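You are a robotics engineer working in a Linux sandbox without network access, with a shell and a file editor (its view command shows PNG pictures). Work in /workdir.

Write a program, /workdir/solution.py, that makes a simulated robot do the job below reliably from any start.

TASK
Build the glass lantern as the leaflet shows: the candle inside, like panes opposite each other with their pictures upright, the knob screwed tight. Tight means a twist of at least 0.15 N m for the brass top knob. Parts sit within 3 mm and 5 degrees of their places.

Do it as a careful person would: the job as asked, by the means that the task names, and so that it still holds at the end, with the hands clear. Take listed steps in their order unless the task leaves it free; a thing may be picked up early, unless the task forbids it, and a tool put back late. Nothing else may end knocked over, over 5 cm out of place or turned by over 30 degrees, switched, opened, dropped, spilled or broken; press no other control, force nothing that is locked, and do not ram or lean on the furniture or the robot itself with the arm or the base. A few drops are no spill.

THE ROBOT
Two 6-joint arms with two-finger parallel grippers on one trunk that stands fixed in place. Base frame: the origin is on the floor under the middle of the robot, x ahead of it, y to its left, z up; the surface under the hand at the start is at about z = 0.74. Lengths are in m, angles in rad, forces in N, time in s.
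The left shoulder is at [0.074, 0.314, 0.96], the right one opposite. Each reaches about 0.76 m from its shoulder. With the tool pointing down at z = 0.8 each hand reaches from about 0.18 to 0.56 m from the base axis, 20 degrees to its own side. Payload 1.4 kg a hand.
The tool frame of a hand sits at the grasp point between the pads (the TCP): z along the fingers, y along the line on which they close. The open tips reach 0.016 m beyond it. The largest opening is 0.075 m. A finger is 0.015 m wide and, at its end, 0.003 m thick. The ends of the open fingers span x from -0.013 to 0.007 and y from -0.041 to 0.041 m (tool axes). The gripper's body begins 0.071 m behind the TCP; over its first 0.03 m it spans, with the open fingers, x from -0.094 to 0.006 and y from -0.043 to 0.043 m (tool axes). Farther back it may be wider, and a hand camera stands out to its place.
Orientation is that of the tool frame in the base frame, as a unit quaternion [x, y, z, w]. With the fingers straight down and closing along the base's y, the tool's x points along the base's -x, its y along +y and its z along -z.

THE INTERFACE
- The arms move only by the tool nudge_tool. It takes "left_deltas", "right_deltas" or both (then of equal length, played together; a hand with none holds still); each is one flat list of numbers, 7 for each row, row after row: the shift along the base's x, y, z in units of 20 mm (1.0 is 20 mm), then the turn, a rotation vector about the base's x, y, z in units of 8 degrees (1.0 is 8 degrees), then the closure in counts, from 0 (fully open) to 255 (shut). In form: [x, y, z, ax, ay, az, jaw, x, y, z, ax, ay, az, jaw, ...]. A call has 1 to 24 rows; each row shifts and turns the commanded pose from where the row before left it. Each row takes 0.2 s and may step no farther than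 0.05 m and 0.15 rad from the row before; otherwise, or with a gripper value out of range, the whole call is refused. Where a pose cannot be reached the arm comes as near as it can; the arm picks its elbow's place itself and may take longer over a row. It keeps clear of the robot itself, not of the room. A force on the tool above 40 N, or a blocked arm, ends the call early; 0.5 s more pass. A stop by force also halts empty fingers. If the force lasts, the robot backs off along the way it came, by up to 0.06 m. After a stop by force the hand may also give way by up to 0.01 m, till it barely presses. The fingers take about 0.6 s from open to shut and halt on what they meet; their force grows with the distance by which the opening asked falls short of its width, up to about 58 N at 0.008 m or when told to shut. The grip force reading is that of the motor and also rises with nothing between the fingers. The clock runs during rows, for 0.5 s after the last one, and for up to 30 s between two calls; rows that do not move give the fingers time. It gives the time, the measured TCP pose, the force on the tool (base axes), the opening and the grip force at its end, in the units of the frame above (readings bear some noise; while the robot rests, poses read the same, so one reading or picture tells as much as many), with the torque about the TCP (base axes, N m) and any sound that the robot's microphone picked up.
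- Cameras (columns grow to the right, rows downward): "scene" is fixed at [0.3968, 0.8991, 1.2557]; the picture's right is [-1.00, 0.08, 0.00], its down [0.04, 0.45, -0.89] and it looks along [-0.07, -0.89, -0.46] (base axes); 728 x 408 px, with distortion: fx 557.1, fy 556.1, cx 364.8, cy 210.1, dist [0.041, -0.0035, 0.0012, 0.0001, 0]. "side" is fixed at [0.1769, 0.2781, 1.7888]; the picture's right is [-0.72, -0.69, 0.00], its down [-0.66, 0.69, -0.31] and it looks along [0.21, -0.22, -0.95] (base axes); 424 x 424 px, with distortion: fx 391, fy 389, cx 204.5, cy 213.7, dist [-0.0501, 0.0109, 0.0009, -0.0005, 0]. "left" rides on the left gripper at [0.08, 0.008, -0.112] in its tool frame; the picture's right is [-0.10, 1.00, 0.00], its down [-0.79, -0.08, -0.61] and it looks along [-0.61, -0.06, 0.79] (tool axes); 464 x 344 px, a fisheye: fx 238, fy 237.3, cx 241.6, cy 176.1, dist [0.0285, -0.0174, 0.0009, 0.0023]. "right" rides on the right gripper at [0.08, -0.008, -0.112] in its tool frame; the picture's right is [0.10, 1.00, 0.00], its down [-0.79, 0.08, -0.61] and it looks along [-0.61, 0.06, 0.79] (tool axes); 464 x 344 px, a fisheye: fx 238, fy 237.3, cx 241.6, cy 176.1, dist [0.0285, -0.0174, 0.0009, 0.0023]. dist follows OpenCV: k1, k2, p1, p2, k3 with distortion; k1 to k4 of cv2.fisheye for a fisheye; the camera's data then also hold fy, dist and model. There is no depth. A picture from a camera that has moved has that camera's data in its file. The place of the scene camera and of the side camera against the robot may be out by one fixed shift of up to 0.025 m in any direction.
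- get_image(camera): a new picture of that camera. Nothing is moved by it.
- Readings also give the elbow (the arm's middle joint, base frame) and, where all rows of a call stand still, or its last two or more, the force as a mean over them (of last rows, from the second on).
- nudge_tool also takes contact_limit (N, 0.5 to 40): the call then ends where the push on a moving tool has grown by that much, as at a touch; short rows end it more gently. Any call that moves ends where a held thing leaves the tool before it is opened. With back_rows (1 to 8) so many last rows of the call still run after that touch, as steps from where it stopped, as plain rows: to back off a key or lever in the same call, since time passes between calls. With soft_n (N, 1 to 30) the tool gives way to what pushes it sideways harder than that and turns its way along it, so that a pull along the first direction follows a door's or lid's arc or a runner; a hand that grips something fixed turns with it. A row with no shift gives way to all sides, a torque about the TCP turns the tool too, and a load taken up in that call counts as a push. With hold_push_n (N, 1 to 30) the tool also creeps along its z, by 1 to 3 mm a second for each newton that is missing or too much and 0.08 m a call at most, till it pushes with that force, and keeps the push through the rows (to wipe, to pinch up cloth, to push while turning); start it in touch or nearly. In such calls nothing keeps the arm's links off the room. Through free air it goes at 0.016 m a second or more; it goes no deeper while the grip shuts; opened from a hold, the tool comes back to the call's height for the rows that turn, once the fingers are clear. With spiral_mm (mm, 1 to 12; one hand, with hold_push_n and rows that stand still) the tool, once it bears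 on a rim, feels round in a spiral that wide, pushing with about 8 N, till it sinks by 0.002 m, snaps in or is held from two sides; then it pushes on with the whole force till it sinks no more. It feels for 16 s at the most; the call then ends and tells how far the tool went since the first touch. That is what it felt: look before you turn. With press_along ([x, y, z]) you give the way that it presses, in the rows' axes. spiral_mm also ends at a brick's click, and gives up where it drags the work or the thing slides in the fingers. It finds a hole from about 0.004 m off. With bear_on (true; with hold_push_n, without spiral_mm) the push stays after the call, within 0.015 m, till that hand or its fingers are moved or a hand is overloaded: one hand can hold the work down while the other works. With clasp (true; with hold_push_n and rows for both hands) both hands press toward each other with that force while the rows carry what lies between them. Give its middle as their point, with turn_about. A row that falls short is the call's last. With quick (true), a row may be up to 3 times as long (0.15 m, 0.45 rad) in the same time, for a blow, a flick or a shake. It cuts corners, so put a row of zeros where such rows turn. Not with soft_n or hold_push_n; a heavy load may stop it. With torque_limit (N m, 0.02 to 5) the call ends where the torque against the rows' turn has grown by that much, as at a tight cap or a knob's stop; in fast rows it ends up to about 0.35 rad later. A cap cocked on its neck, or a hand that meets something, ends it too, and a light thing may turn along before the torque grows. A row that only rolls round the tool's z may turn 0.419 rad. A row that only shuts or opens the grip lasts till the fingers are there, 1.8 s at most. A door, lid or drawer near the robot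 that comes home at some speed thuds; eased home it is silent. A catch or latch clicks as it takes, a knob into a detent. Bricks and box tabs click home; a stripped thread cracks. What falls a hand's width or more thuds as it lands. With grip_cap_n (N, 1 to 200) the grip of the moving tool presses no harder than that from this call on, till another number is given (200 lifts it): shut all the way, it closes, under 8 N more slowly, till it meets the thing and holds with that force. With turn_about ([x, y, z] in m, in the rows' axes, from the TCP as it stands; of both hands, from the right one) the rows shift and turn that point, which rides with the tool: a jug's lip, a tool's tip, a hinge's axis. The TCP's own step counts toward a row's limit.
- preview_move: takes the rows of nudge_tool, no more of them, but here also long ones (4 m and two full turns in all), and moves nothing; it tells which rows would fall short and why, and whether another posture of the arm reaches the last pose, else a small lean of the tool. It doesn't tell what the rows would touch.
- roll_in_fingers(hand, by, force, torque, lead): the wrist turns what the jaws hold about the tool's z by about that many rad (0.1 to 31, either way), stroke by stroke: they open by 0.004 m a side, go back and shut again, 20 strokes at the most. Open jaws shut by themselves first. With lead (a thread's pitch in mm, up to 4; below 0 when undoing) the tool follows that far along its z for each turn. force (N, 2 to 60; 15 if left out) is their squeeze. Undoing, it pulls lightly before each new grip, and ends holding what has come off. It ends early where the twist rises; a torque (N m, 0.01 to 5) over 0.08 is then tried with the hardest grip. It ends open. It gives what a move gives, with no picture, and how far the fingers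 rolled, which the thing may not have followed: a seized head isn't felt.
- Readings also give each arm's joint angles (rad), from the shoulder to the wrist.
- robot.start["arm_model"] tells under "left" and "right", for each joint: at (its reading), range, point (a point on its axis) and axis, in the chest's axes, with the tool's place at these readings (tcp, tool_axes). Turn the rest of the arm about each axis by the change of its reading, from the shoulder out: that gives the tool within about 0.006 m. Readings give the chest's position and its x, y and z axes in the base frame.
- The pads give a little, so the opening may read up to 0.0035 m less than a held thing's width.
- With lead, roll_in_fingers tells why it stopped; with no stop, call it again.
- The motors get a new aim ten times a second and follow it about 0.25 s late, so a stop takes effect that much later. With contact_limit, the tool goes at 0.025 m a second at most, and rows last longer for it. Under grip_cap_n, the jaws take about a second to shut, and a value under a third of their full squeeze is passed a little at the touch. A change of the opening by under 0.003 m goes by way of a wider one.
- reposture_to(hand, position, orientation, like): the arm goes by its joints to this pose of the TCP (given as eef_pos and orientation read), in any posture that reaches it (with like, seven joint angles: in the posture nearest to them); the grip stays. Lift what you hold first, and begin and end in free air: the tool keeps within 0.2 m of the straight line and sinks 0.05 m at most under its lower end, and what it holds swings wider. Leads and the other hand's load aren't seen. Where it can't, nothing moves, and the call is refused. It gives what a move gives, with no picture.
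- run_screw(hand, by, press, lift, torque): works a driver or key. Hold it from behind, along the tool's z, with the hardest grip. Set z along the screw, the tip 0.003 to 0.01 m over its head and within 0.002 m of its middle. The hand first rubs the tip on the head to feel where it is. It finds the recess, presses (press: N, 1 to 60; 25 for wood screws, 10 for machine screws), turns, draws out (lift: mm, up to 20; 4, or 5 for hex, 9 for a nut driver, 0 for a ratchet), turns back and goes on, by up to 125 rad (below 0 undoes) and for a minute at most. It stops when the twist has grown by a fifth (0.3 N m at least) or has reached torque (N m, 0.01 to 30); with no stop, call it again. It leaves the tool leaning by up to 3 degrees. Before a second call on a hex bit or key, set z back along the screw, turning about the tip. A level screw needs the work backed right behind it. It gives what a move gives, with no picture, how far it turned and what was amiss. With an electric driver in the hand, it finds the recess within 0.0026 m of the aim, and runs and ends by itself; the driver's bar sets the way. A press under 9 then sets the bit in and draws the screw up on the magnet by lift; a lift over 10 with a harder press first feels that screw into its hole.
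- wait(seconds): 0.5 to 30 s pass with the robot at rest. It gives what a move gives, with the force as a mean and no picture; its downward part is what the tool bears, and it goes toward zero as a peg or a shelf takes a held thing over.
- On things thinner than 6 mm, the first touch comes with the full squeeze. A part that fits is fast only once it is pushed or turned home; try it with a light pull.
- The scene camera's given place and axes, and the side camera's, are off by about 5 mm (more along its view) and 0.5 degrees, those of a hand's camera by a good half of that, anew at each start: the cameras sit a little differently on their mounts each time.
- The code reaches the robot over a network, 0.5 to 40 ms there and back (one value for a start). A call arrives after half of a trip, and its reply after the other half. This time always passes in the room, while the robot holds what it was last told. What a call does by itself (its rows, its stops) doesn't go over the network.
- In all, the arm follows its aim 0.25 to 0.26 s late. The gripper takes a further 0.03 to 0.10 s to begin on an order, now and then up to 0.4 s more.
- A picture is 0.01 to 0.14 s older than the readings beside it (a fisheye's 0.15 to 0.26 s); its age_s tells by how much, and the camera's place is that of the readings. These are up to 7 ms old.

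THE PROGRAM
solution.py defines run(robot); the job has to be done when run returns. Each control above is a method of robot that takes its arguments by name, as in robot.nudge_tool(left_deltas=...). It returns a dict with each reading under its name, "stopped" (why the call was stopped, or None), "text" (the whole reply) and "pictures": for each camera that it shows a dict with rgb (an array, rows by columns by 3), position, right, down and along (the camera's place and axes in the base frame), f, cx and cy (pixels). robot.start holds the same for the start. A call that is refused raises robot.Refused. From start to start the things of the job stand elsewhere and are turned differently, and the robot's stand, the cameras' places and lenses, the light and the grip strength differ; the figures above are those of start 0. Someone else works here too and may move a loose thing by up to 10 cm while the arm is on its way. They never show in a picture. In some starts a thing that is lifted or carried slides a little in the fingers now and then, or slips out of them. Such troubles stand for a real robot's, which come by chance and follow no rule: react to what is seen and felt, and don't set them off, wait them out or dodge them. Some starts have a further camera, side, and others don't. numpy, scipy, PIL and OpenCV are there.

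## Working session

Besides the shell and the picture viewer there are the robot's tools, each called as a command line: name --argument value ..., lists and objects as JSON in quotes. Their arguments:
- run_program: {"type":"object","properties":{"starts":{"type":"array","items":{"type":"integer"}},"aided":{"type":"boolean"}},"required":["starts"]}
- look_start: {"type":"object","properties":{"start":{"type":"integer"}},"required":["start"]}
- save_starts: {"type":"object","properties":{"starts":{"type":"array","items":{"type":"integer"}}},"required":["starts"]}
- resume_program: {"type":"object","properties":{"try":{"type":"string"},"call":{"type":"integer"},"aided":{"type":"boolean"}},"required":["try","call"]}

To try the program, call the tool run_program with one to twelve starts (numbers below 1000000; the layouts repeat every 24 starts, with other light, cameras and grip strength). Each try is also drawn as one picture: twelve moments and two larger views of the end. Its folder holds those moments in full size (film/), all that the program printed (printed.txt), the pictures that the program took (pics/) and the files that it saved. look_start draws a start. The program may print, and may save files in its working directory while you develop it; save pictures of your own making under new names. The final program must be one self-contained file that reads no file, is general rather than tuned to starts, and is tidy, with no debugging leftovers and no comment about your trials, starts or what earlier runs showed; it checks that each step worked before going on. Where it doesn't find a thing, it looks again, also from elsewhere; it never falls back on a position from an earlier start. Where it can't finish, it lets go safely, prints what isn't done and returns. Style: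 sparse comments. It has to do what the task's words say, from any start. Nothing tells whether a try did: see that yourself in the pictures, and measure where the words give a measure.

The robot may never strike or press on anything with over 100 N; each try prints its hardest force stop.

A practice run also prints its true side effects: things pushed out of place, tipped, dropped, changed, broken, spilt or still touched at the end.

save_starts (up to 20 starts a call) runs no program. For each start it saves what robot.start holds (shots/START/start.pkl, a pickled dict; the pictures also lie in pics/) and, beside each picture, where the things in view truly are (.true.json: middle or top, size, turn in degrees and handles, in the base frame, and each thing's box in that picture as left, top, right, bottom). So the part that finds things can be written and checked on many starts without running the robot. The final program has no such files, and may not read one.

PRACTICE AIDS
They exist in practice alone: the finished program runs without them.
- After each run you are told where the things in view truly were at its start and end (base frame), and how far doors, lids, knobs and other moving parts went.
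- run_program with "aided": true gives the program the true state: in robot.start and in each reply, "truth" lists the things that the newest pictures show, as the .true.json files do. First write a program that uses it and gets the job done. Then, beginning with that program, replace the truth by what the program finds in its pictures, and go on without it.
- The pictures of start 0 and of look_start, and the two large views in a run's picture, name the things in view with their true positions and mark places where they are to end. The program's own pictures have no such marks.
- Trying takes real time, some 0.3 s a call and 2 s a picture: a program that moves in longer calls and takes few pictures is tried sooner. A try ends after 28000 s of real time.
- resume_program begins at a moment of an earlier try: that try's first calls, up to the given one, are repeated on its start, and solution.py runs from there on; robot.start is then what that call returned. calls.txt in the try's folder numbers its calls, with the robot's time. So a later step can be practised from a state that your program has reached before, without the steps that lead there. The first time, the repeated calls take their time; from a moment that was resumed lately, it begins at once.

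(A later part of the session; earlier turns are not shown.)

```bash
mkdir -p /workdir/dev; cd /workdir/dev; cat > kin.py <<'E'
import numpy as np
from scipy.spatial.transform import Rotation as Ro
SIDE={'left':1.0,'right':-1.0}
DOWN=np.diag([-1.0,1.0,-1.0])
WRIST=np.array([0.044,0,0.1663])
UPPER,FORE,FORE_ANG=0.264,np.hypot(0.245,0.06),np.arctan2(0.06,0.245)
LO=np.array([-2.583,-1.536,0.035,-1.536,0.035,-2.059]);HI=np.array([3.019,2.059,3.054,1.536,3.107,2.059])
def rx(a): c,s=np.cos(a),np.sin(a); return np.array([[1,0,0],[0,c,-s],[0,s,c]])
def ry(a): c,s=np.cos(a),np.sin(a); return np.array([[c,0,s],[0,1,0],[-s,0,c]])
def rz(a): c,s=np.cos(a),np.sin(a); return np.array([[c,-s,0],[s,c,0],[0,0,1]])
def rot(v): return Ro.from_rotvec(v).as_matrix()
def rotvec(R): return Ro.from_matrix(R).as_rotvec()
def pose(R,p):
    T=np.eye(4);T[:3,:3]=R;T[:3,3]=p;return T
def inv(T): return pose(T[:3,:3].T,-T[:3,:3].T@T[:3,3])
def fk(h,q):
    s=SIDE[h];Y=rz(-s*q[0]);phi=q[1]+q[2]+q[3]-np.pi
    w=np.array([0.02,0,0])+ry(q[1])@[0,0,UPPER]+ry(q[1]+q[2]-np.pi/2)@[0.245,0,0.06]+ry(phi)@[0,0,-0.074]
    R=Y@ry(phi)@rx(s*(q[4]-np.pi/2))@rz(s*q[5])@DOWN
    return pose(R,np.array([0.06,0.3*s,0.96])+Y@w+R@WRIST)
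def ik(h,T):
    s=SIDE[h];R=T[:3,:3];w=T[:3,3]-R@WRIST-[0.06,0.3*s,0.96]
    yaw=np.arctan2(w[1],w[0]);M=rz(-yaw)@R@DOWN
    phi=np.arctan2(M[0,2],M[2,2]);a=np.arcsin(np.clip(-M[1,2],-1,1));b=np.arctan2(M[1,0],M[1,1])
    r=np.hypot(w[0],w[1])-0.02+0.074*np.sin(phi);z=w[2]+0.074*np.cos(phi);d=np.hypot(r,z)
    c=(d*d-UPPER**2-FORE**2)/(2*UPPER*FORE)
    e=np.arccos(np.clip(c,-1,1))
    q2=np.arctan2(r,z)-np.arctan2(FORE*np.sin(e),UPPER+FORE*np.cos(e));q3=e+FORE_ANG
    q=np.array([-s*yaw,q2,q3,phi+np.pi-q2-q3,np.pi/2+s*a,s*b])
    return q,min((q-LO).min(),(HI-q).min(),(UPPER+FORE-d)*10)
def down(yaw=0,tilt=0,roll=0): return rz(yaw)@ry(-tilt)@rx(roll)@DOWN
E
cat > /tmp/d.py <<'E'
import sys; sys.path.insert(0,'/workdir/dev')
from kin import *
import pickle
np.set_printoptions(precision=4,suppress=True,linewidth=160)
for s in range(3):
    st=pickle.load(open(f'/workdir/shots/{s}/start.pkl','rb'))
    for h in SIDE:
        q=np.delete(st[h+'_joint angles'],2);T=fk(h,q)
        print(T[:3,3]-st[h+'_eef_pos'],rotvec(T[:3,:3].T@Ro.from_quat(st[h+'_orientation']).as_matrix()),ik(h,T)[0]-q)
# pane reach
for p in [(0.597,0.46),(0.597,0.31),(0.59,0.437),(0.547,0.26),(0.533,0.46),(0.49,0.49),(0.3,0.25),(0.3,0.48)]:
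  for lean in (0,3,6,10):
    out=''
    for flip in (1,-1):
      for t in range(-80,81,10):
        R=ry(-np.radians(lean))@down(flip*np.pi/2,np.radians(t))
        m=min(ik('left',pose(R,[p[0],p[1]+dy,z]))[1] for z,dy in ((0.85,0),(0.875,0)))
        out+='#' if m>0.06 else '+' if m>0 else '.'
      out+='  '
    print(p,lean,'\t',out)
E
python3 /tmp/d.py
```

```text
[-0.0003 -0.0001 -0.0001] [-0.     -0.0012  0.    ] [-0. -0.  0. -0.  0. -0.]
[ 0.0002 -0.0001  0.0003] [-0.0008  0.0034 -0.    ] [-0. -0.  0. -0.  0. -0.]
[-0.0001 -0.0002 -0.0001] [-0.0002 -0.0011 -0.001 ] [ 0. -0.  0. -0.  0.  0.]
[ 0.0001 -0.0001 -0.    ] [-0.0001  0.0001 -0.    ] [ 0. -0.  0. -0.  0.  0.]
[ 0.0001 -0.0005 -0.0003] [-0.0007 -0.0006 -0.002 ] [ 0.  0. -0.  0.  0.  0.]
[ 0.0002 -0.0002  0.0002] [-0.0002 -0.0007 -0.002 ] [ 0. -0.  0.  0.  0.  0.]
(0.597, 0.46) 0 	 .................  .................  
(0.597, 0.46) 3 	 .............++##  ..+++............  
(0.597, 0.46) 6 	 ............+####  .+####+..........  
(0.597, 0.46) 10 	 ..........+######  .#######+........  
(0.597, 0.31) 0 	 .................  .................  
(0.597, 0.31) 3 	 .................  .................  
(0.597, 0.31) 6 	 .................  .................  
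(0.597, 0.31) 10 	 ......+######....  .....+######+....  
(0.59, 0.437) 0 	 .................  .................  
(0.59, 0.437) 3 	 ............++##.  ..+##++..........  
(0.59, 0.437) 6 	 ...........#####+  .+######.........  
(0.59, 0.437) 10 	 .........+#######  .########+.......  
(0.547, 0.26) 0 	 ...+#######+.....  ......+#######...  
(0.547, 0.26) 3 	 ...#########+....  .....+########+..  
(0.547, 0.26) 6 	 ..+##########....  .....##########..  
(0.547, 0.26) 10 	 ..###########+...  ....###########..  
(0.533, 0.46) 0 	 .........########  #########+.......  
(0.533, 0.46) 3 	 ........#########  ##########.......  
(0.533, 0.46) 6 	 .......+#########  ###########......  
(0.533, 0.46) 10 	 .......##########  ###########......  
(0.49, 0.49) 0 	 ........#########  ##########+......  
(0.49, 0.49) 3 	 .......##########  ##########+......  
(0.49, 0.49) 6 	 .......##########  ##########.......  
(0.49, 0.49) 10 	 ......###########  ##########.......  
(0.3, 0.25) 0 	 ###########+.....  .+############...  
(0.3, 0.25) 3 	 ###########+.....  .+############...  
(0.3, 0.25) 6 	 ###########+.....  .+############...  
(0.3, 0.25) 10 	 ###########......  .+############...  
(0.3, 0.48) 0 	 ....+############  ########.........  
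(0.3, 0.48) 3 	 ....#############  #######+.........  
(0.3, 0.48) 6 	 ....#############  #######+.........  
(0.3, 0.48) 10 	 ....#############  #######+.........  
```

```bash
cd /workdir/dev; cat > xbase.py <<'E'
import pickle, os, time
np.set_printoptions(precision=4,suppress=True,linewidth=170)
class X:
    def __init__(s,robot):
        s.r=robot;s.last=robot.start;s.log=[];s.cmd={h:s.T(h) for h in SIDE};s.jaw={h:0 for h in SIDE}
        s.log.append(('start',robot.start))
    def T(s,h): return pose(Ro.from_quat(s.last[h+'_orientation']).as_matrix(),s.last[h+'_eef_pos'])
    def rows(s,h,Ts,jaw=None,**kw):
        if jaw is not None: s.jaw[h]=jaw
        out=[];c=s.cmd[h]
        for T in Ts:
            out+=list((T[:3,3]-c[:3,3])/0.02)+list(rotvec(T[:3,:3]@c[:3,:3].T)/np.radians(8))+[s.jaw[h]];c=T
        s.last=s.r.nudge_tool(**{h+'_deltas':[float(v) for v in out]},**kw);s.cmd[h]=c
        s.log.append(('move',{k:v for k,v in s.last.items() if k!='pictures'},h,c,kw))
        return s.last
    def go(s,h,T,step=0.03,turn=0.1,jaw=None,still=0,say=True,**kw):
        c=s.cmd[h];d=T[:3,3]-c[:3,3];w=rotvec(T[:3,:3]@c[:3,:3].T)
        n=int(max(1,np.ceil(np.linalg.norm(d)/step),np.ceil(np.linalg.norm(w)/turn)))
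        Ts=[pose(rot(w*k/n)@c[:3,:3],c[:3,3]+d*k/n) for k in range(1,n+1)]+[T]*still
        for i in range(0,len(Ts),24): s.rows(h,Ts[i:i+24],jaw,**kw)
        if say: s.say(h)
        return s.last
    def say(s,h):
        m=s.T(h);T=s.cmd[h];l=s.last
        print(f"t{l['clock']:.1f} {h[0]} at",m[:3,3],'err mm',np.round((m[:3,3]-T[:3,3])*1e3,1),'deg',np.round(np.degrees(rotvec(m[:3,:3]@T[:3,:3].T)),1),'F',l[h+'_ft_force'],l[h+'_ft_torque'],'op',l[h+'_opening'],l[h+'_finger_force'],'m %.2f'%ik(h,T)[1],l['stopped'] or '')
    def pic(s,c,tag=''):
        r=s.r.get_image(camera=c);s.log.append(('pic',r,c,tag,dict(s.cmd)));return r
    def save(s): pickle.dump(s.log,open('log.pkl','wb'))
def look(h,target,dist,yaw,tilt):
    """tool pose whose camera looks at target"""
    R=down(yaw,tilt);cam=np.array([0.08,0.008*SIDE[h],-0.112]);ax=np.array([-0.61,-0.06*SIDE[h],0.79])
    return pose(R,np.array(target)-R@(cam+ax*dist))
E
cat > e1.py <<'E'
def run(robot):
    x=X(robot);print(os.getcwd(),os.listdir('.'))
    D=np.radians
    try:
        r=x.go('left',pose(down(0,0),[0.25,0.40,1.0]));print(r['text']);print(r.keys(),list(r['pictures']))
        for i in range(3): x.go('left',x.cmd['left'])
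        r=x.pic('left');print(r['text'],r.keys())
        for d in ([0.002,0,0],[0.002,0,0],[0.002,0,0],[0.002,0,0],[-0.002,0,0],[-0.002,0,0],[-0.002,0,0],[-0.002,0,0],[0,0.002,0],[0,0.002,0],[0,0.002,0],[0,0.002,0],[0,-0.002,0],[0,-0.002,0],[0,-0.002,0],[0,-0.002,0],[0,0,-0.002],[0,0,-0.002],[0,0,-0.002],[0,0,-0.002],[0,0,0.002],[0,0,0.002],[0,0,0.002],[0,0,0.002]):
            x.go('left',pose(np.eye(3),d)@x.cmd['left'],still=1)
        x.go('left',pose(down(0,0),[0.30,0.31,0.96]));x.pic('left','posts')
        x.go('left',pose(down(D(-60),0),[0.41,0.31,0.93]));x.pic('left','posts')
        x.go('left',pose(down(D(-90),0),[0.41,0.31,0.91]));x.pic('left','posts')
        x.go('left',pose(down(D(-90),0),[0.40,0.42,0.91]));x.pic('left','panes')
        x.go('left',pose(down(D(-30),D(10)),[0.45,0.15,0.96]));x.pic('left','plinth')
        x.go('left',pose(down(D(-30),D(10)),[0.52,0.09,0.82]));x.pic('left','plinth')
        x.go('left',pose(down(D(-30),D(30)),[0.53,0.12,0.92]));x.pic('left','leaflet')
        x.go('left',pose(down(D(-10),D(40)),[0.62,0.18,0.93]));x.pic('left','leaflet')
        x.go('left',pose(down(D(-30),D(0)),[0.40,0.10,0.90]))
        x.go('left',pose(down(D(-30),D(0)),[0.40,0.10,0.80]));x.pic('left','cup')
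        for j in (100,180,255):
            x.go('left',x.cmd['left'],jaw=j,still=3);x.pic('left','jaw');
        x.pic('scene');x.pic('side')
        x.go('left',pose(down(D(-30),D(0)),[0.40,0.10,0.96]),jaw=0)
        x.go('left',pose(down(0,0),[0.25,0.40,1.0]))
        x.go('right',pose(down(0,0),[0.40,-0.25,0.95]));x.pic('right','all')
        x.go('right',pose(down(0,D(10)),[0.49,-0.37,0.80]));x.pic('right','cowl')
        x.go('right',pose(down(D(20),D(10)),[0.50,-0.15,0.88]));x.pic('right','roof')
        x.go('right',pose(down(D(20),D(20)),[0.50,-0.15,0.84]));x.pic('right','roof')
        x.go('right',pose(down(D(20),D(40)),[0.62,-0.05,0.93]));x.pic('right','leaflet')
        x.go('right',pose(down(D(20),D(0)),[0.39,-0.07,0.88]))
        x.go('right',pose(down(D(20),D(0)),[0.39,-0.07,0.79]));x.pic('right','knob')
        x.go('right',pose(down(D(20),D(0)),[0.39,-0.07,0.95]))
    finally: x.save()
E
cat kin.py xbase.py e1.py > ../solution.py
```

```text
(no output)
```

run_program --starts '[0]' --aided true

```text
start 0: the program ran to its end; ended at 67 s after 72 calls; force stops 0; side effects: none; picture: runs/003_start0/film.png
truly, at the start (base frame, m): lantern plinth middle [0.543, 0.082, 0.753], turned 158.0 degrees; grooved post middle [0.347, 0.305, 0.818], turned -93.0 degrees; grooved post middle [0.411, 0.302, 0.818], turned -93.0 degrees; grooved post middle [0.475, 0.299, 0.818], turned -93.0 degrees; grooved post middle [0.539, 0.296, 0.818], turned -93.0 degrees; sand dollar pane middle [0.42, 0.422, 0.805], turned -93.0 degrees; starfish pane middle [0.356, 0.425, 0.805], turned -93.0 degrees; starfish pane middle [0.483, 0.419, 0.805], turned -93.0 degrees; sand dollar pane middle [0.547, 0.416, 0.805], turned -93.0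 degrees; brass candle cup middle [0.399, 0.103, 0.752], turned 119.0 degrees; stub candle middle [0.553, -0.298, 0.77], turned -100.0 degrees; lantern roof middle [0.515, -0.147, 0.781], turned 126.0 degrees; copper cowl middle [0.484, -0.372, 0.755], turned 166.0 degrees; brass top knob middle [0.393, -0.071, 0.754], turned 88.0 degrees; roof board middle [0.448, -0.23, 0.746], turned -90.0 degrees; pane board middle [0.447, 0.38, 0.749], turned -93.0 degrees
truly, at the end (base frame, m): lantern plinth middle [0.543, 0.082, 0.753], turned 158.0 degrees; grooved post middle [0.347, 0.305, 0.818], turned -93.0 degrees; grooved post middle [0.411, 0.302, 0.818], turned -93.0 degrees; grooved post middle [0.475, 0.299, 0.818], turned -93.0 degrees; grooved post middle [0.539, 0.296, 0.818], turned -93.0 degrees; sand dollar pane middle [0.42, 0.422, 0.805], turned -93.0 degrees; starfish pane middle [0.356, 0.425, 0.805], turned -93.0 degrees; starfish pane middle [0.483, 0.419, 0.805], turned -93.0 degrees; sand dollar pane middle [0.547, 0.416, 0.805], turned -93.0 degrees; brass candle cup middle [0.399, 0.103, 0.752], turned 119.0 degrees; stub candle middle [0.553, -0.298, 0.77], turned -100.0 degrees; lantern roof middle [0.515, -0.147, 0.781], turned 126.0 degrees; copper cowl middle [0.484, -0.372, 0.755], turned 166.0 degrees; brass top knob middle [0.393, -0.071, 0.754], turned 88.0 degrees; roof board middle [0.448, -0.23, 0.746], turned -90.0 degrees; pane board middle [0.447, 0.38, 0.749], turned -93.0 degrees
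err mm [-0.6 -0.8  4.7] deg [-0.2 -0.2 -0.1] F [-6.4, 3.7, -0.9] [0.01, -0.03, -0.04] op 0.0751 0.1 m 0.18 
t38.7 l at [0.5289 0.1199 0.9202] err mm [-1.1 -0.1  0.2] deg [0.3 0.2 0.3] F [-0.2, 0.0, -1.7] [-0.05, -0.04, 0.02] op 0.0751 0.0 m 0.71 
t40.0 l at [0.6188 0.1798 0.9294] err mm [-1.2 -0.2 -0.6] deg [ 0.  -0.  -0.1] F [-1.5, 0.3, 0.3] [-0.02, 0.06, -0.03] op 0.0751 0.1 m 0.47 
t42.2 l at [0.3993 0.1009 0.9005] err mm [-0.7  0.9  0.5] deg [ 0.2 -0.3 -0. ] F [-3.5, 2.7, 0.2] [-0.04, 0.0, -0.02] op 0.0751 0.2 m 0.30 
t43.6 l at [0.4004 0.1    0.8022] err mm [0.4 0.  2.2] deg [ 0.  -0.4  0.2] F [0.3, 0.2, 1.8] [0.0, 0.04, 0.03] op 0.0751 0.0 m 0.63 
t45.1 l at [0.3998 0.0994 0.8024] err mm [-0.2 -0.6  2.4] deg [-0.1 -0.3  0.2] F [-0.1, 0.6, 0.0] [-0.01, 0.02, 0.03] op 0.046 0.1 m 0.63 
t46.6 l at [0.3988 0.1005 0.8001] err mm [-1.2  0.5  0.1] deg [-0.1 -0.2  0.2] F [0.9, 0.0, -1.0] [0.01, 0.0, 0.01] op 0.0218 0.0 m 0.63 
t48.1 l at [0.3988 0.1005 0.8001] err mm [-1.2  0.5  0.1] deg [-0.1 -0.2  0.2] F [0.2, -0.3, 0.1] [-0.02, 0.01, 0.02] op 0.0002 44.6 m 0.63 
t49.9 l at [0.3992 0.1008 0.9618] err mm [-0.8  0.8  1.8] deg [ 0.  -0.4  0.1] F [-4.3, 3.1, -1.1] [-0.08, -0.03, -0.04] op 0.075 0.0 m 0.06 
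t52.8 l at [0.2493 0.402  0.9994] err mm [-0.7  2.  -0.6] deg [0.2 0.1 0. ] F [0.8, 0.8, 0.7] [0.0, -0.03, -0.02] op 0.075 0.1 m 0.14 
t54.7 r at [ 0.3988 -0.2475  0.9486] err mm [-1.2  2.5 -1.4] deg [-0.1  0.2  0. ] F [-3.9, -1.1, -1.0] [0.01, 0.01, 0.0] op 0.0752 0.0 m 0.23 
t57.0 r at [ 0.4906 -0.3695  0.8007] err mm [0.6 0.5 0.7] deg [-0.3 -0.2 -0. ] F [2.8, 0.3, -0.2] [-0.03, 0.04, -0.04] op 0.0752 0.0 m 0.80 
t59.2 r at [ 0.499  -0.15    0.8793] err mm [-1.   0.  -0.7] deg [0.1 0.1 0.1] F [-2.5, -0.9, -0.7] [0.03, -0.03, 0.03] op 0.0752 0.1 m 0.41 
t60.1 r at [ 0.5003 -0.1493  0.8364] err mm [ 0.3  0.7 -3.6] deg [-0.2  0.2 -0. ] F [2.9, 1.0, -0.3] [-0.01, 0.02, -0.01] op 0.0752 0.0 m 0.89 
t62.0 r at [ 0.6196 -0.0487  0.9317] err mm [-0.4  1.3  1.7] deg [-0.  -0.1  0.3] F [-5.6, -2.5, -1.7] [0.04, -0.02, 0.01] op 0.0752 0.0 m 0.09 
t64.2 r at [ 0.3905 -0.0702  0.8774] err mm [ 0.5 -0.2 -2.6] deg [-0.4  0.1  0.2] F [-2.9, -1.7, 0.2] [0.02, -0.07, 0.02] op 0.0752 0.0 m 0.35 
t65.3 r at [ 0.3914 -0.0685  0.7914] err mm [1.4 1.5 1.4] deg [-0.2 -0.4  0.1] F [-2.0, -2.0, 0.8] [0.0, 0.02, 0.01] op 0.0752 0.1 m 0.64 
t67.0 r at [ 0.3916 -0.071   0.9499] err mm [ 1.6 -1.  -0.1] deg [-0.3 -0.1  0.1] F [-0.3, -0.1, -0.2] [0.02, -0.07, 0.04] op 0.0752 0.0 m 0.08
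```

```bash
cd /workdir; ls -R runs/003_start0 | head -80; head -c 7000 runs/003_start0/printed.txt
```

```text
runs/003_start0:
calls.txt
film
film.png
log.pkl
pics
printed.txt
solution.py

runs/003_start0/film:
00_0s.png
01_5s.png
02_11s.png
03_22s.png
04_30s.png
05_36s.png
06_42s.png
07_48s.png
08_48s.png
09_60s.png
10_65s.png
11_67s.png

runs/003_start0/pics:
000_left.json
000_left.png
000_right.json
000_right.png
000_scene.json
000_scene.png
000_side.json
000_side.png
005_left.json
005_left.png
035_left.json
035_left.png
038_left.json
038_left.png
040_left.json
040_left.png
042_left.json
042_left.png
045_left.json
045_left.png
047_left.json
047_left.png
049_left.json
049_left.png
051_left.json
051_left.png
055_left.json
055_left.png
057_left.json
057_left.png
059_left.json
059_left.png
062_left.json
062_left.png
063_scene.json
063_scene.png
064_side.json
064_side.png
069_right.json
069_right.png
071_right.json
071_right.png
073_right.json
073_right.png
076_right.json
076_right.png
078_right.json
078_right.png
082_right.json
082_right.png
/workdir/runs/003_start0 ['.link', 'solution.py', 'printed.txt', 'pics']
t1.4 l at [0.2499 0.4014 0.9995] err mm [-0.1  1.4 -0.5] deg [-0.1  0.   0.1] F [1.9, 0.4, 2.4] [0.0, 0.02, 0.02] op 0.0751 0.0 m 0.14 
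clock: 1.4
left_eef_pos: [0.2499, 0.4014, 0.9995]
left_orientation: [-0.001, 1.0, -0.001, 0.0]
left_ft_force: [1.9, 0.4, 2.4]
left_ft_torque: [0.0, 0.02, 0.02]
left_opening: 0.0751
left_finger_force: 0.0
left_joint angles: [-0.41, -0.063, 0.0, 1.81, 1.396, 1.569, -0.408]
left_elbow: [0.0619, 0.3016, 1.2255]
right_eef_pos: [0.2907, -0.4153, 0.9931]
right_orientation: [0.001, 1.0, -0.005, -0.002]
right_ft_force: [0.2, 0.0, 0.9]
right_ft_torque: [-0.01, -0.01, 0.02]
right_opening: 0.0752
right_finger_force: 0.0
right_joint angles: [-0.391, 0.096, 0.0, 1.672, 1.37, 1.583, -0.389]
right_elbow: [0.1031, -0.3192, 1.2208]
left joints allow a turn about the tool's z of: [1.745, -2.618]
chest position: [-0.0001, 0.0, 0.96]
chest axes: [[1.0, 0.0, 0.0], [0.0, 1.0, 0.0], [0.0, 0.0, 1.0]]
dict_keys(['stopped', 'text', 'clock', 'left_eef_pos', 'left_orientation', 'left_ft_force', 'left_ft_torque', 'left_opening', 'left_finger_force', 'left_joint angles', 'left_elbow', 'right_eef_pos', 'right_orientation', 'right_ft_force', 'right_ft_torque', 'right_opening', 'right_finger_force', 'right_joint angles', 'right_elbow', "left joints allow a turn about the tool's z of", 'chest position', 'chest axes', 'truth', 'pictures']) []
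t2.1 l at [0.2496 0.4012 0.9997] err mm [-0.4  1.2 -0.3] deg [-0.  0. -0.] F [0.1, -0.4, 0.6] [0.05, 0.01, 0.0] op 0.0751 0.1 m 0.14 
t2.9 l at [0.2496 0.4012 0.9997] err mm [-0.4  1.2 -0.3] deg [-0.  0. -0.] F [0.0, -1.0, 0.6] [0.01, 0.0, 0.0] op 0.0751 0.0 m 0.14 
t3.6 l at [0.2496 0.4012 0.9997] err mm [-0.4  1.2 -0.3] deg [-0.  0. -0.] F [1.0, 0.4, -0.4] [0.02, 0.03, 0.03] op 0.0751 0.0 m 0.14 
taken dict_keys(['stopped', 'text', 'taken', 'truth', 'pictures'])
t4.5 l at [0.2503 0.401  0.9997] err mm [-1.7  1.  -0.3] deg [-0.  0. -0.] F [0.1, 0.0, -1.1] [-0.04, 0.03, -0.02] op 0.0751 0.1 m 0.14 
t5.4 l at [0.2515 0.4011 0.9995] err mm [-2.5  1.1 -0.5] deg [-0.1  0.1 -0. ] F [-0.7, -0.2, -0.1] [-0.02, -0.02, 0.02] op 0.0751 0.0 m 0.14 
t6.3 l at [0.2535 0.4012 1.0002] err mm [-2.5  1.2  0.2] deg [-0.  0. -0.] F [-1.3, 0.3, 0.5] [-0.04, 0.01, -0.02] op 0.0751 0.2 m 0.14 
t7.2 l at [0.2554 0.4007 0.9998] err mm [-2.6  0.7 -0.2] deg [-0.1  0.1 -0. ] F [0.1, -1.0, -0.2] [0.04, 0.04, 0.02] op 0.0751 0.0 m 0.14 
t8.2 l at [0.2553 0.4007 0.9998] err mm [-0.7  0.7 -0.2] deg [-0.1  0.1  0.1] F [0.7, 0.7, -0.8] [-0.01, 0.03, -0.04] op 0.0751 0.1 m 0.14 
t9.1 l at [0.2545 0.4013 1.0004] err mm [0.5 1.3 0.4] deg [-0.   0.   0.1] F [1.3, 1.0, 1.1] [-0.02, 0.0, 0.02] op 0.0751 0.1 m 0.14 
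t10.0 l at [0.2522 0.4008 1.0004] err mm [0.2 0.8 0.4] deg [-0.   0.   0.1] F [-0.4, 0.7, 0.3] [0.02, -0.01, 0.0] op 0.0751 0.0 m 0.14 
t10.9 l at [0.2504 0.4007 1.0004] err mm [0.4 0.7 0.4] deg [-0.   0.   0.1] F [2.1, 0.1, 0.5] [0.01, 0.01, 0.02] op 0.0751 0.1 m 0.14 
t11.8 l at [0.2495 0.4019 0.9997] err mm [-0.5 -0.1 -0.3] deg [-0.   0.   0.1] F [-0.1, 0.5, -0.2] [0.01, -0.02, -0.03] op 0.0751 0.0 m 0.14 
t12.7 l at [0.2492 0.4037 1.0004] err mm [-0.8 -0.3  0.4] deg [-0.   0.   0.1] F [0.8, 0.7, 0.6] [-0.01, 0.0, 0.03] op 0.0751 0.0 m 0.14 
t13.6 l at [0.2486 0.4052 1.0004] err mm [-1.4 -0.8  0.4] deg [-0.   0.   0.1] F [-1.1, -1.4, -0.7] [0.03, -0.01, 0.03] op 0.0751 0.0 m 0.14 
t14.6 l at [0.2485 0.4074 0.9998] err mm [-1.5 -0.6 -0.2] deg [-0.   0.1  0.1] F [-0.8, 0.3, -0.2] [0.0, 0.01, 0.03] op 0.0751 0.1 m 0.14 
t15.5 l at [0.2489 0.4065 1.0001] err mm [-1.1  0.5  0.1] deg [-0.   0.1 -0. ] F [-0.5, 0.1, -0.5] [0.02, 0.0, 0.03] op 0.0751 0.0 m 0.14 
t16.4 l at [0.2497 0.405  0.9999] err mm [-0.3  1.  -0.1] deg [-0.   0.1 -0. ] F [0.2, 0.1, -0.1] [0.01, 0.0, -0.02] op 0.0751 0.1 m 0.14 
t17.3 l at [0.2503 0.4028 1.0001] err mm [0.3 0.8 0.1] deg [-0.  0. -0.] F [-0.4, 0.7, 0.9] [0.02, 0.0, -0.03] op 0.0751 0.0 m 0.14 
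t18.2 l at [0.2505 0.4007 1.    ] err mm [0.5 0.7 0. ] deg [-0.  0. -0.] F [0.6, -0.3, -0.3] [0.03, -0.02, -0.04] op 0.0751 0.0 m 0.14 
t19.1 l at [0.2504 0.4006 0.9984] err mm [0.4 0.6 0.4] deg [-0.1  0.1 -0. ] F [0.0, 0.1, 0.3] [0.01, -0.02, -0.03] op 0.0751 0.1 m 0.15 
t20.0 l at [0.2498 0.4006 0.996 ] err mm [-0.2  0.6  0. ] deg [-0.1  0.2 -0. ] F [-0.3, 1.2, 0.2] [0.02, 0.03, -0.01] op 0.0751 0.0 m 0.15 
t20.9 l at [0.2508 0.4003 0.9935] err mm [ 0.8  0.3 -0.5] deg [-0.1  0.1 -0. ] F [1.2, 0.6, 0.0] [-0.01, -0.02, -0.02] op 0.0751 0.0 m 0.16 
t21.9 l at [0.2506 0.4008 0.9922] err mm [0.6 0.8 0.2] deg [-0.   0.   0.1] F [0.4, 0.9, 0.6] [0.01, 0.03, 0.01] op 0.0751 0.0 m 0.17 
t22.8 l at [0.25   0.4006 0.993 ] err mm [ 0.   0.6 -1. ] deg [-0.1  0.2 -0. ] F [0.2, -0.2, -0.3] [-0.01, 0.01, -0.02] op 0.0751 0.3 m 0.16 
t23.7 l at [0.2504 0.4007 0.9955] err mm [ 0.4  0.7 -0.5] deg [-0.  0. -0.] F [0.0, 0.3, 0.6] [0.02, 0.02, 0.02] op 0.0751 0.1 m 0.15 
t24.6 l at [0.2499 0.4001 0.9969] err mm [-0.1  0.1 -1.1] deg [-0.1  0.1 -0. ] F [-1.0, -0.2, -0.6] [0.01, -0.02, 0.02] op 0.0751 0.1 m 0.15 
t25.5 l at [0.2506 0.4003 0.9991] err mm [ 0.6  0.3 -0.9] deg [-0.  0. -0.] F [-0.1, 0.4, -0.4] [0.01, -0.02, -0.01] op 0.0751 0.1 m 0.14 
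t26.8 l at [0.2999 0.3088 0.9613] err mm [-0.1 -1.2  1.3] deg [-0.3 -0.  -0. ] F [-1.8, 0.5, -0.1] [-0.03, -0.01, -0.01] op 0.0751 0.1 m 0.30 
t29.6 l at [0.409  0.3109 0.9307] err mm [-1.   0.9  0.7] deg [-0.1 -0.1  0.4] F [-1.3, -0.1, -0.3] [0.01, -0.02, 0.03] op 0.0751 0.1 m 0.34 
t31.4 l at [0.4094 0.3116 0.909 ] err mm [-0.6  1.6 -1. ] deg [-0.1  0.2  0.6] F [-1.4, -0.3, 0.1] [0.0, -0.02, 0.02] op 0.0751 0.1 m 0.44 
t32.7 l at [0.3989 0.4208 0.9094] err mm [-1.1  0.8 -0.6] deg [0.2 0.  0.2] F [-1.0, -0.1, -0.3] [0.03, -0.02, 0.03] op 0.0751 0.1 m 0.27 
t35.5 l at [0.4488 0.1489 0.96  ] err mm [-1.2 -1.1  0. ] deg [-0.  0. -0.] F [0.5, 0.7, 0.1] [-0.01, 0.04, 0.04] op 0.0751 0.1 m 0.27 
t37.4 l at [0.5194 0.0892 0.8247] err mm [-0.6 -0.8  4.7] deg [-0.2 -0.2 -0.1] F [-6.4, 3.7, -0.9] [0.01, -0.03, -0.04] op 0.0751 0.1 m 0.18 
t38.7 l at [0.5289 0.1199 0.9202] err mm [-1.1 -0.1  0.2] deg [0.3 0.2 0.3] F [-0.2, 0.0, -1.7] [-0.05, -0.04, 0.02] op 0.0751 0.0 m 0.71 
t40.0 l at [0.6188 0.1798 0.9294] err mm [-1.2 -0.2 -0.6] deg [ 0.  -0.  -0.1] F [-1.5, 0.3, 0.3] [-0.02, 0.06, -0.03] op 0.0751 0.1 m 0.47 
t42.2 l at [0.3993 0.1009 0.9005] err mm [-0.7  0.9  0.5] deg [ 0.2 -0.3 -0. ] F [-3.5, 2.7, 0.2] [-0.04, 0.0, -0.02] op 0.0751 0.2 m 0.30 
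t43.6 l at [0.4004 0.1    0.8022] err mm [0.4 0.  2.2] deg [ 0.  -0.4  0.2] F [0.3, 0.2, 1.8] [0.0, 0.04, 0.03] op 0.0751 0.0 m 0.63 
t45.1 l at [0.3998 0.0994 0.8024] err mm [-0.2 -0.6  2.4] deg [-0.1 -0.3  0.2] F [-0.1, 0.6, 0.0] [-0.01, 0.02, 0.03] op 0.046 0.1 m 0.63 
t46.6 l at [0.3988 0.1005 0.8001] err mm [-1.2  0.5  0.1] deg [-0.1 -0.2  0.2] F [0.9, 0.0, -1.0] [0.01, 0.0, 0.01] op 0.0218 0.0 m 0.63 
t48.1 l at [0.3988 0.1005 0.8001] err mm [-1.2  0.5  0.1] deg [-0.1 -0.2  0.2] F [0.2, -0.3, 0.1] [-0.0
```

```bash
cd /workdir; cat > dev/mont.py <<'E'
import sys,cv2,numpy as np,os
def mont(ims,cols,out,scale=2,labels=None):
    o=[]
    for i,im in enumerate(ims):
        if isinstance(im,str): lab=os.path.basename(im)[:-4]; im=cv2.imread(im)
        else: lab=labels[i] if labels else ''
        im=cv2.resize(im,None,fx=scale,fy=scale,interpolation=cv2.INTER_CUBIC if scale>1 else cv2.INTER_AREA) if scale!=1 else im.copy()
        cv2.putText(im,lab,(4,16),0,0.55,(0,255,255),1); o.append(im)
    H=max(i.shape[0] for i in o);W=max(i.shape[1] for i in o)
    o=[np.pad(i,((0,H-i.shape[0]),(0,W-i.shape[1]),(0,0))) for i in o]
    while len(o)%cols: o.append(np.zeros_like(o[0]))
    cv2.imwrite(out,np.vstack([np.hstack(o[i:i+cols]) for i in range(0,len(o),cols)]))
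if __name__=='__main__':
    mont(sys.argv[4:],int(sys.argv[2]),sys.argv[1],float(sys.argv[3]))
E
cd runs/003_start0/pics; ls *.png | tr '\n' ' '; python3 /workdir/dev/mont.py /workdir/v/a.png 2 2 038_left.png 040_left.png 042_left.png 047_left.png; python3 /workdir/dev/mont.py /workdir/v/b.png 2 2 051_left.png 055_left.png 062_left.png 071_right.png;  python3 /workdir/dev/mont.py /workdir/v/c.png 2 2 073_right.png 076_right.png 078_right.png 082_right.png
```

```text
000_left.png 000_right.png 000_scene.png 000_side.png 005_left.png 035_left.png 038_left.png 040_left.png 042_left.png 045_left.png 047_left.png 049_left.png 051_left.png 055_left.png 057_left.png 059_left.png 062_left.png 063_scene.png 064_side.png 069_right.png 071_right.png 073_right.png 076_right.png 078_right.png 082_right.png 
```

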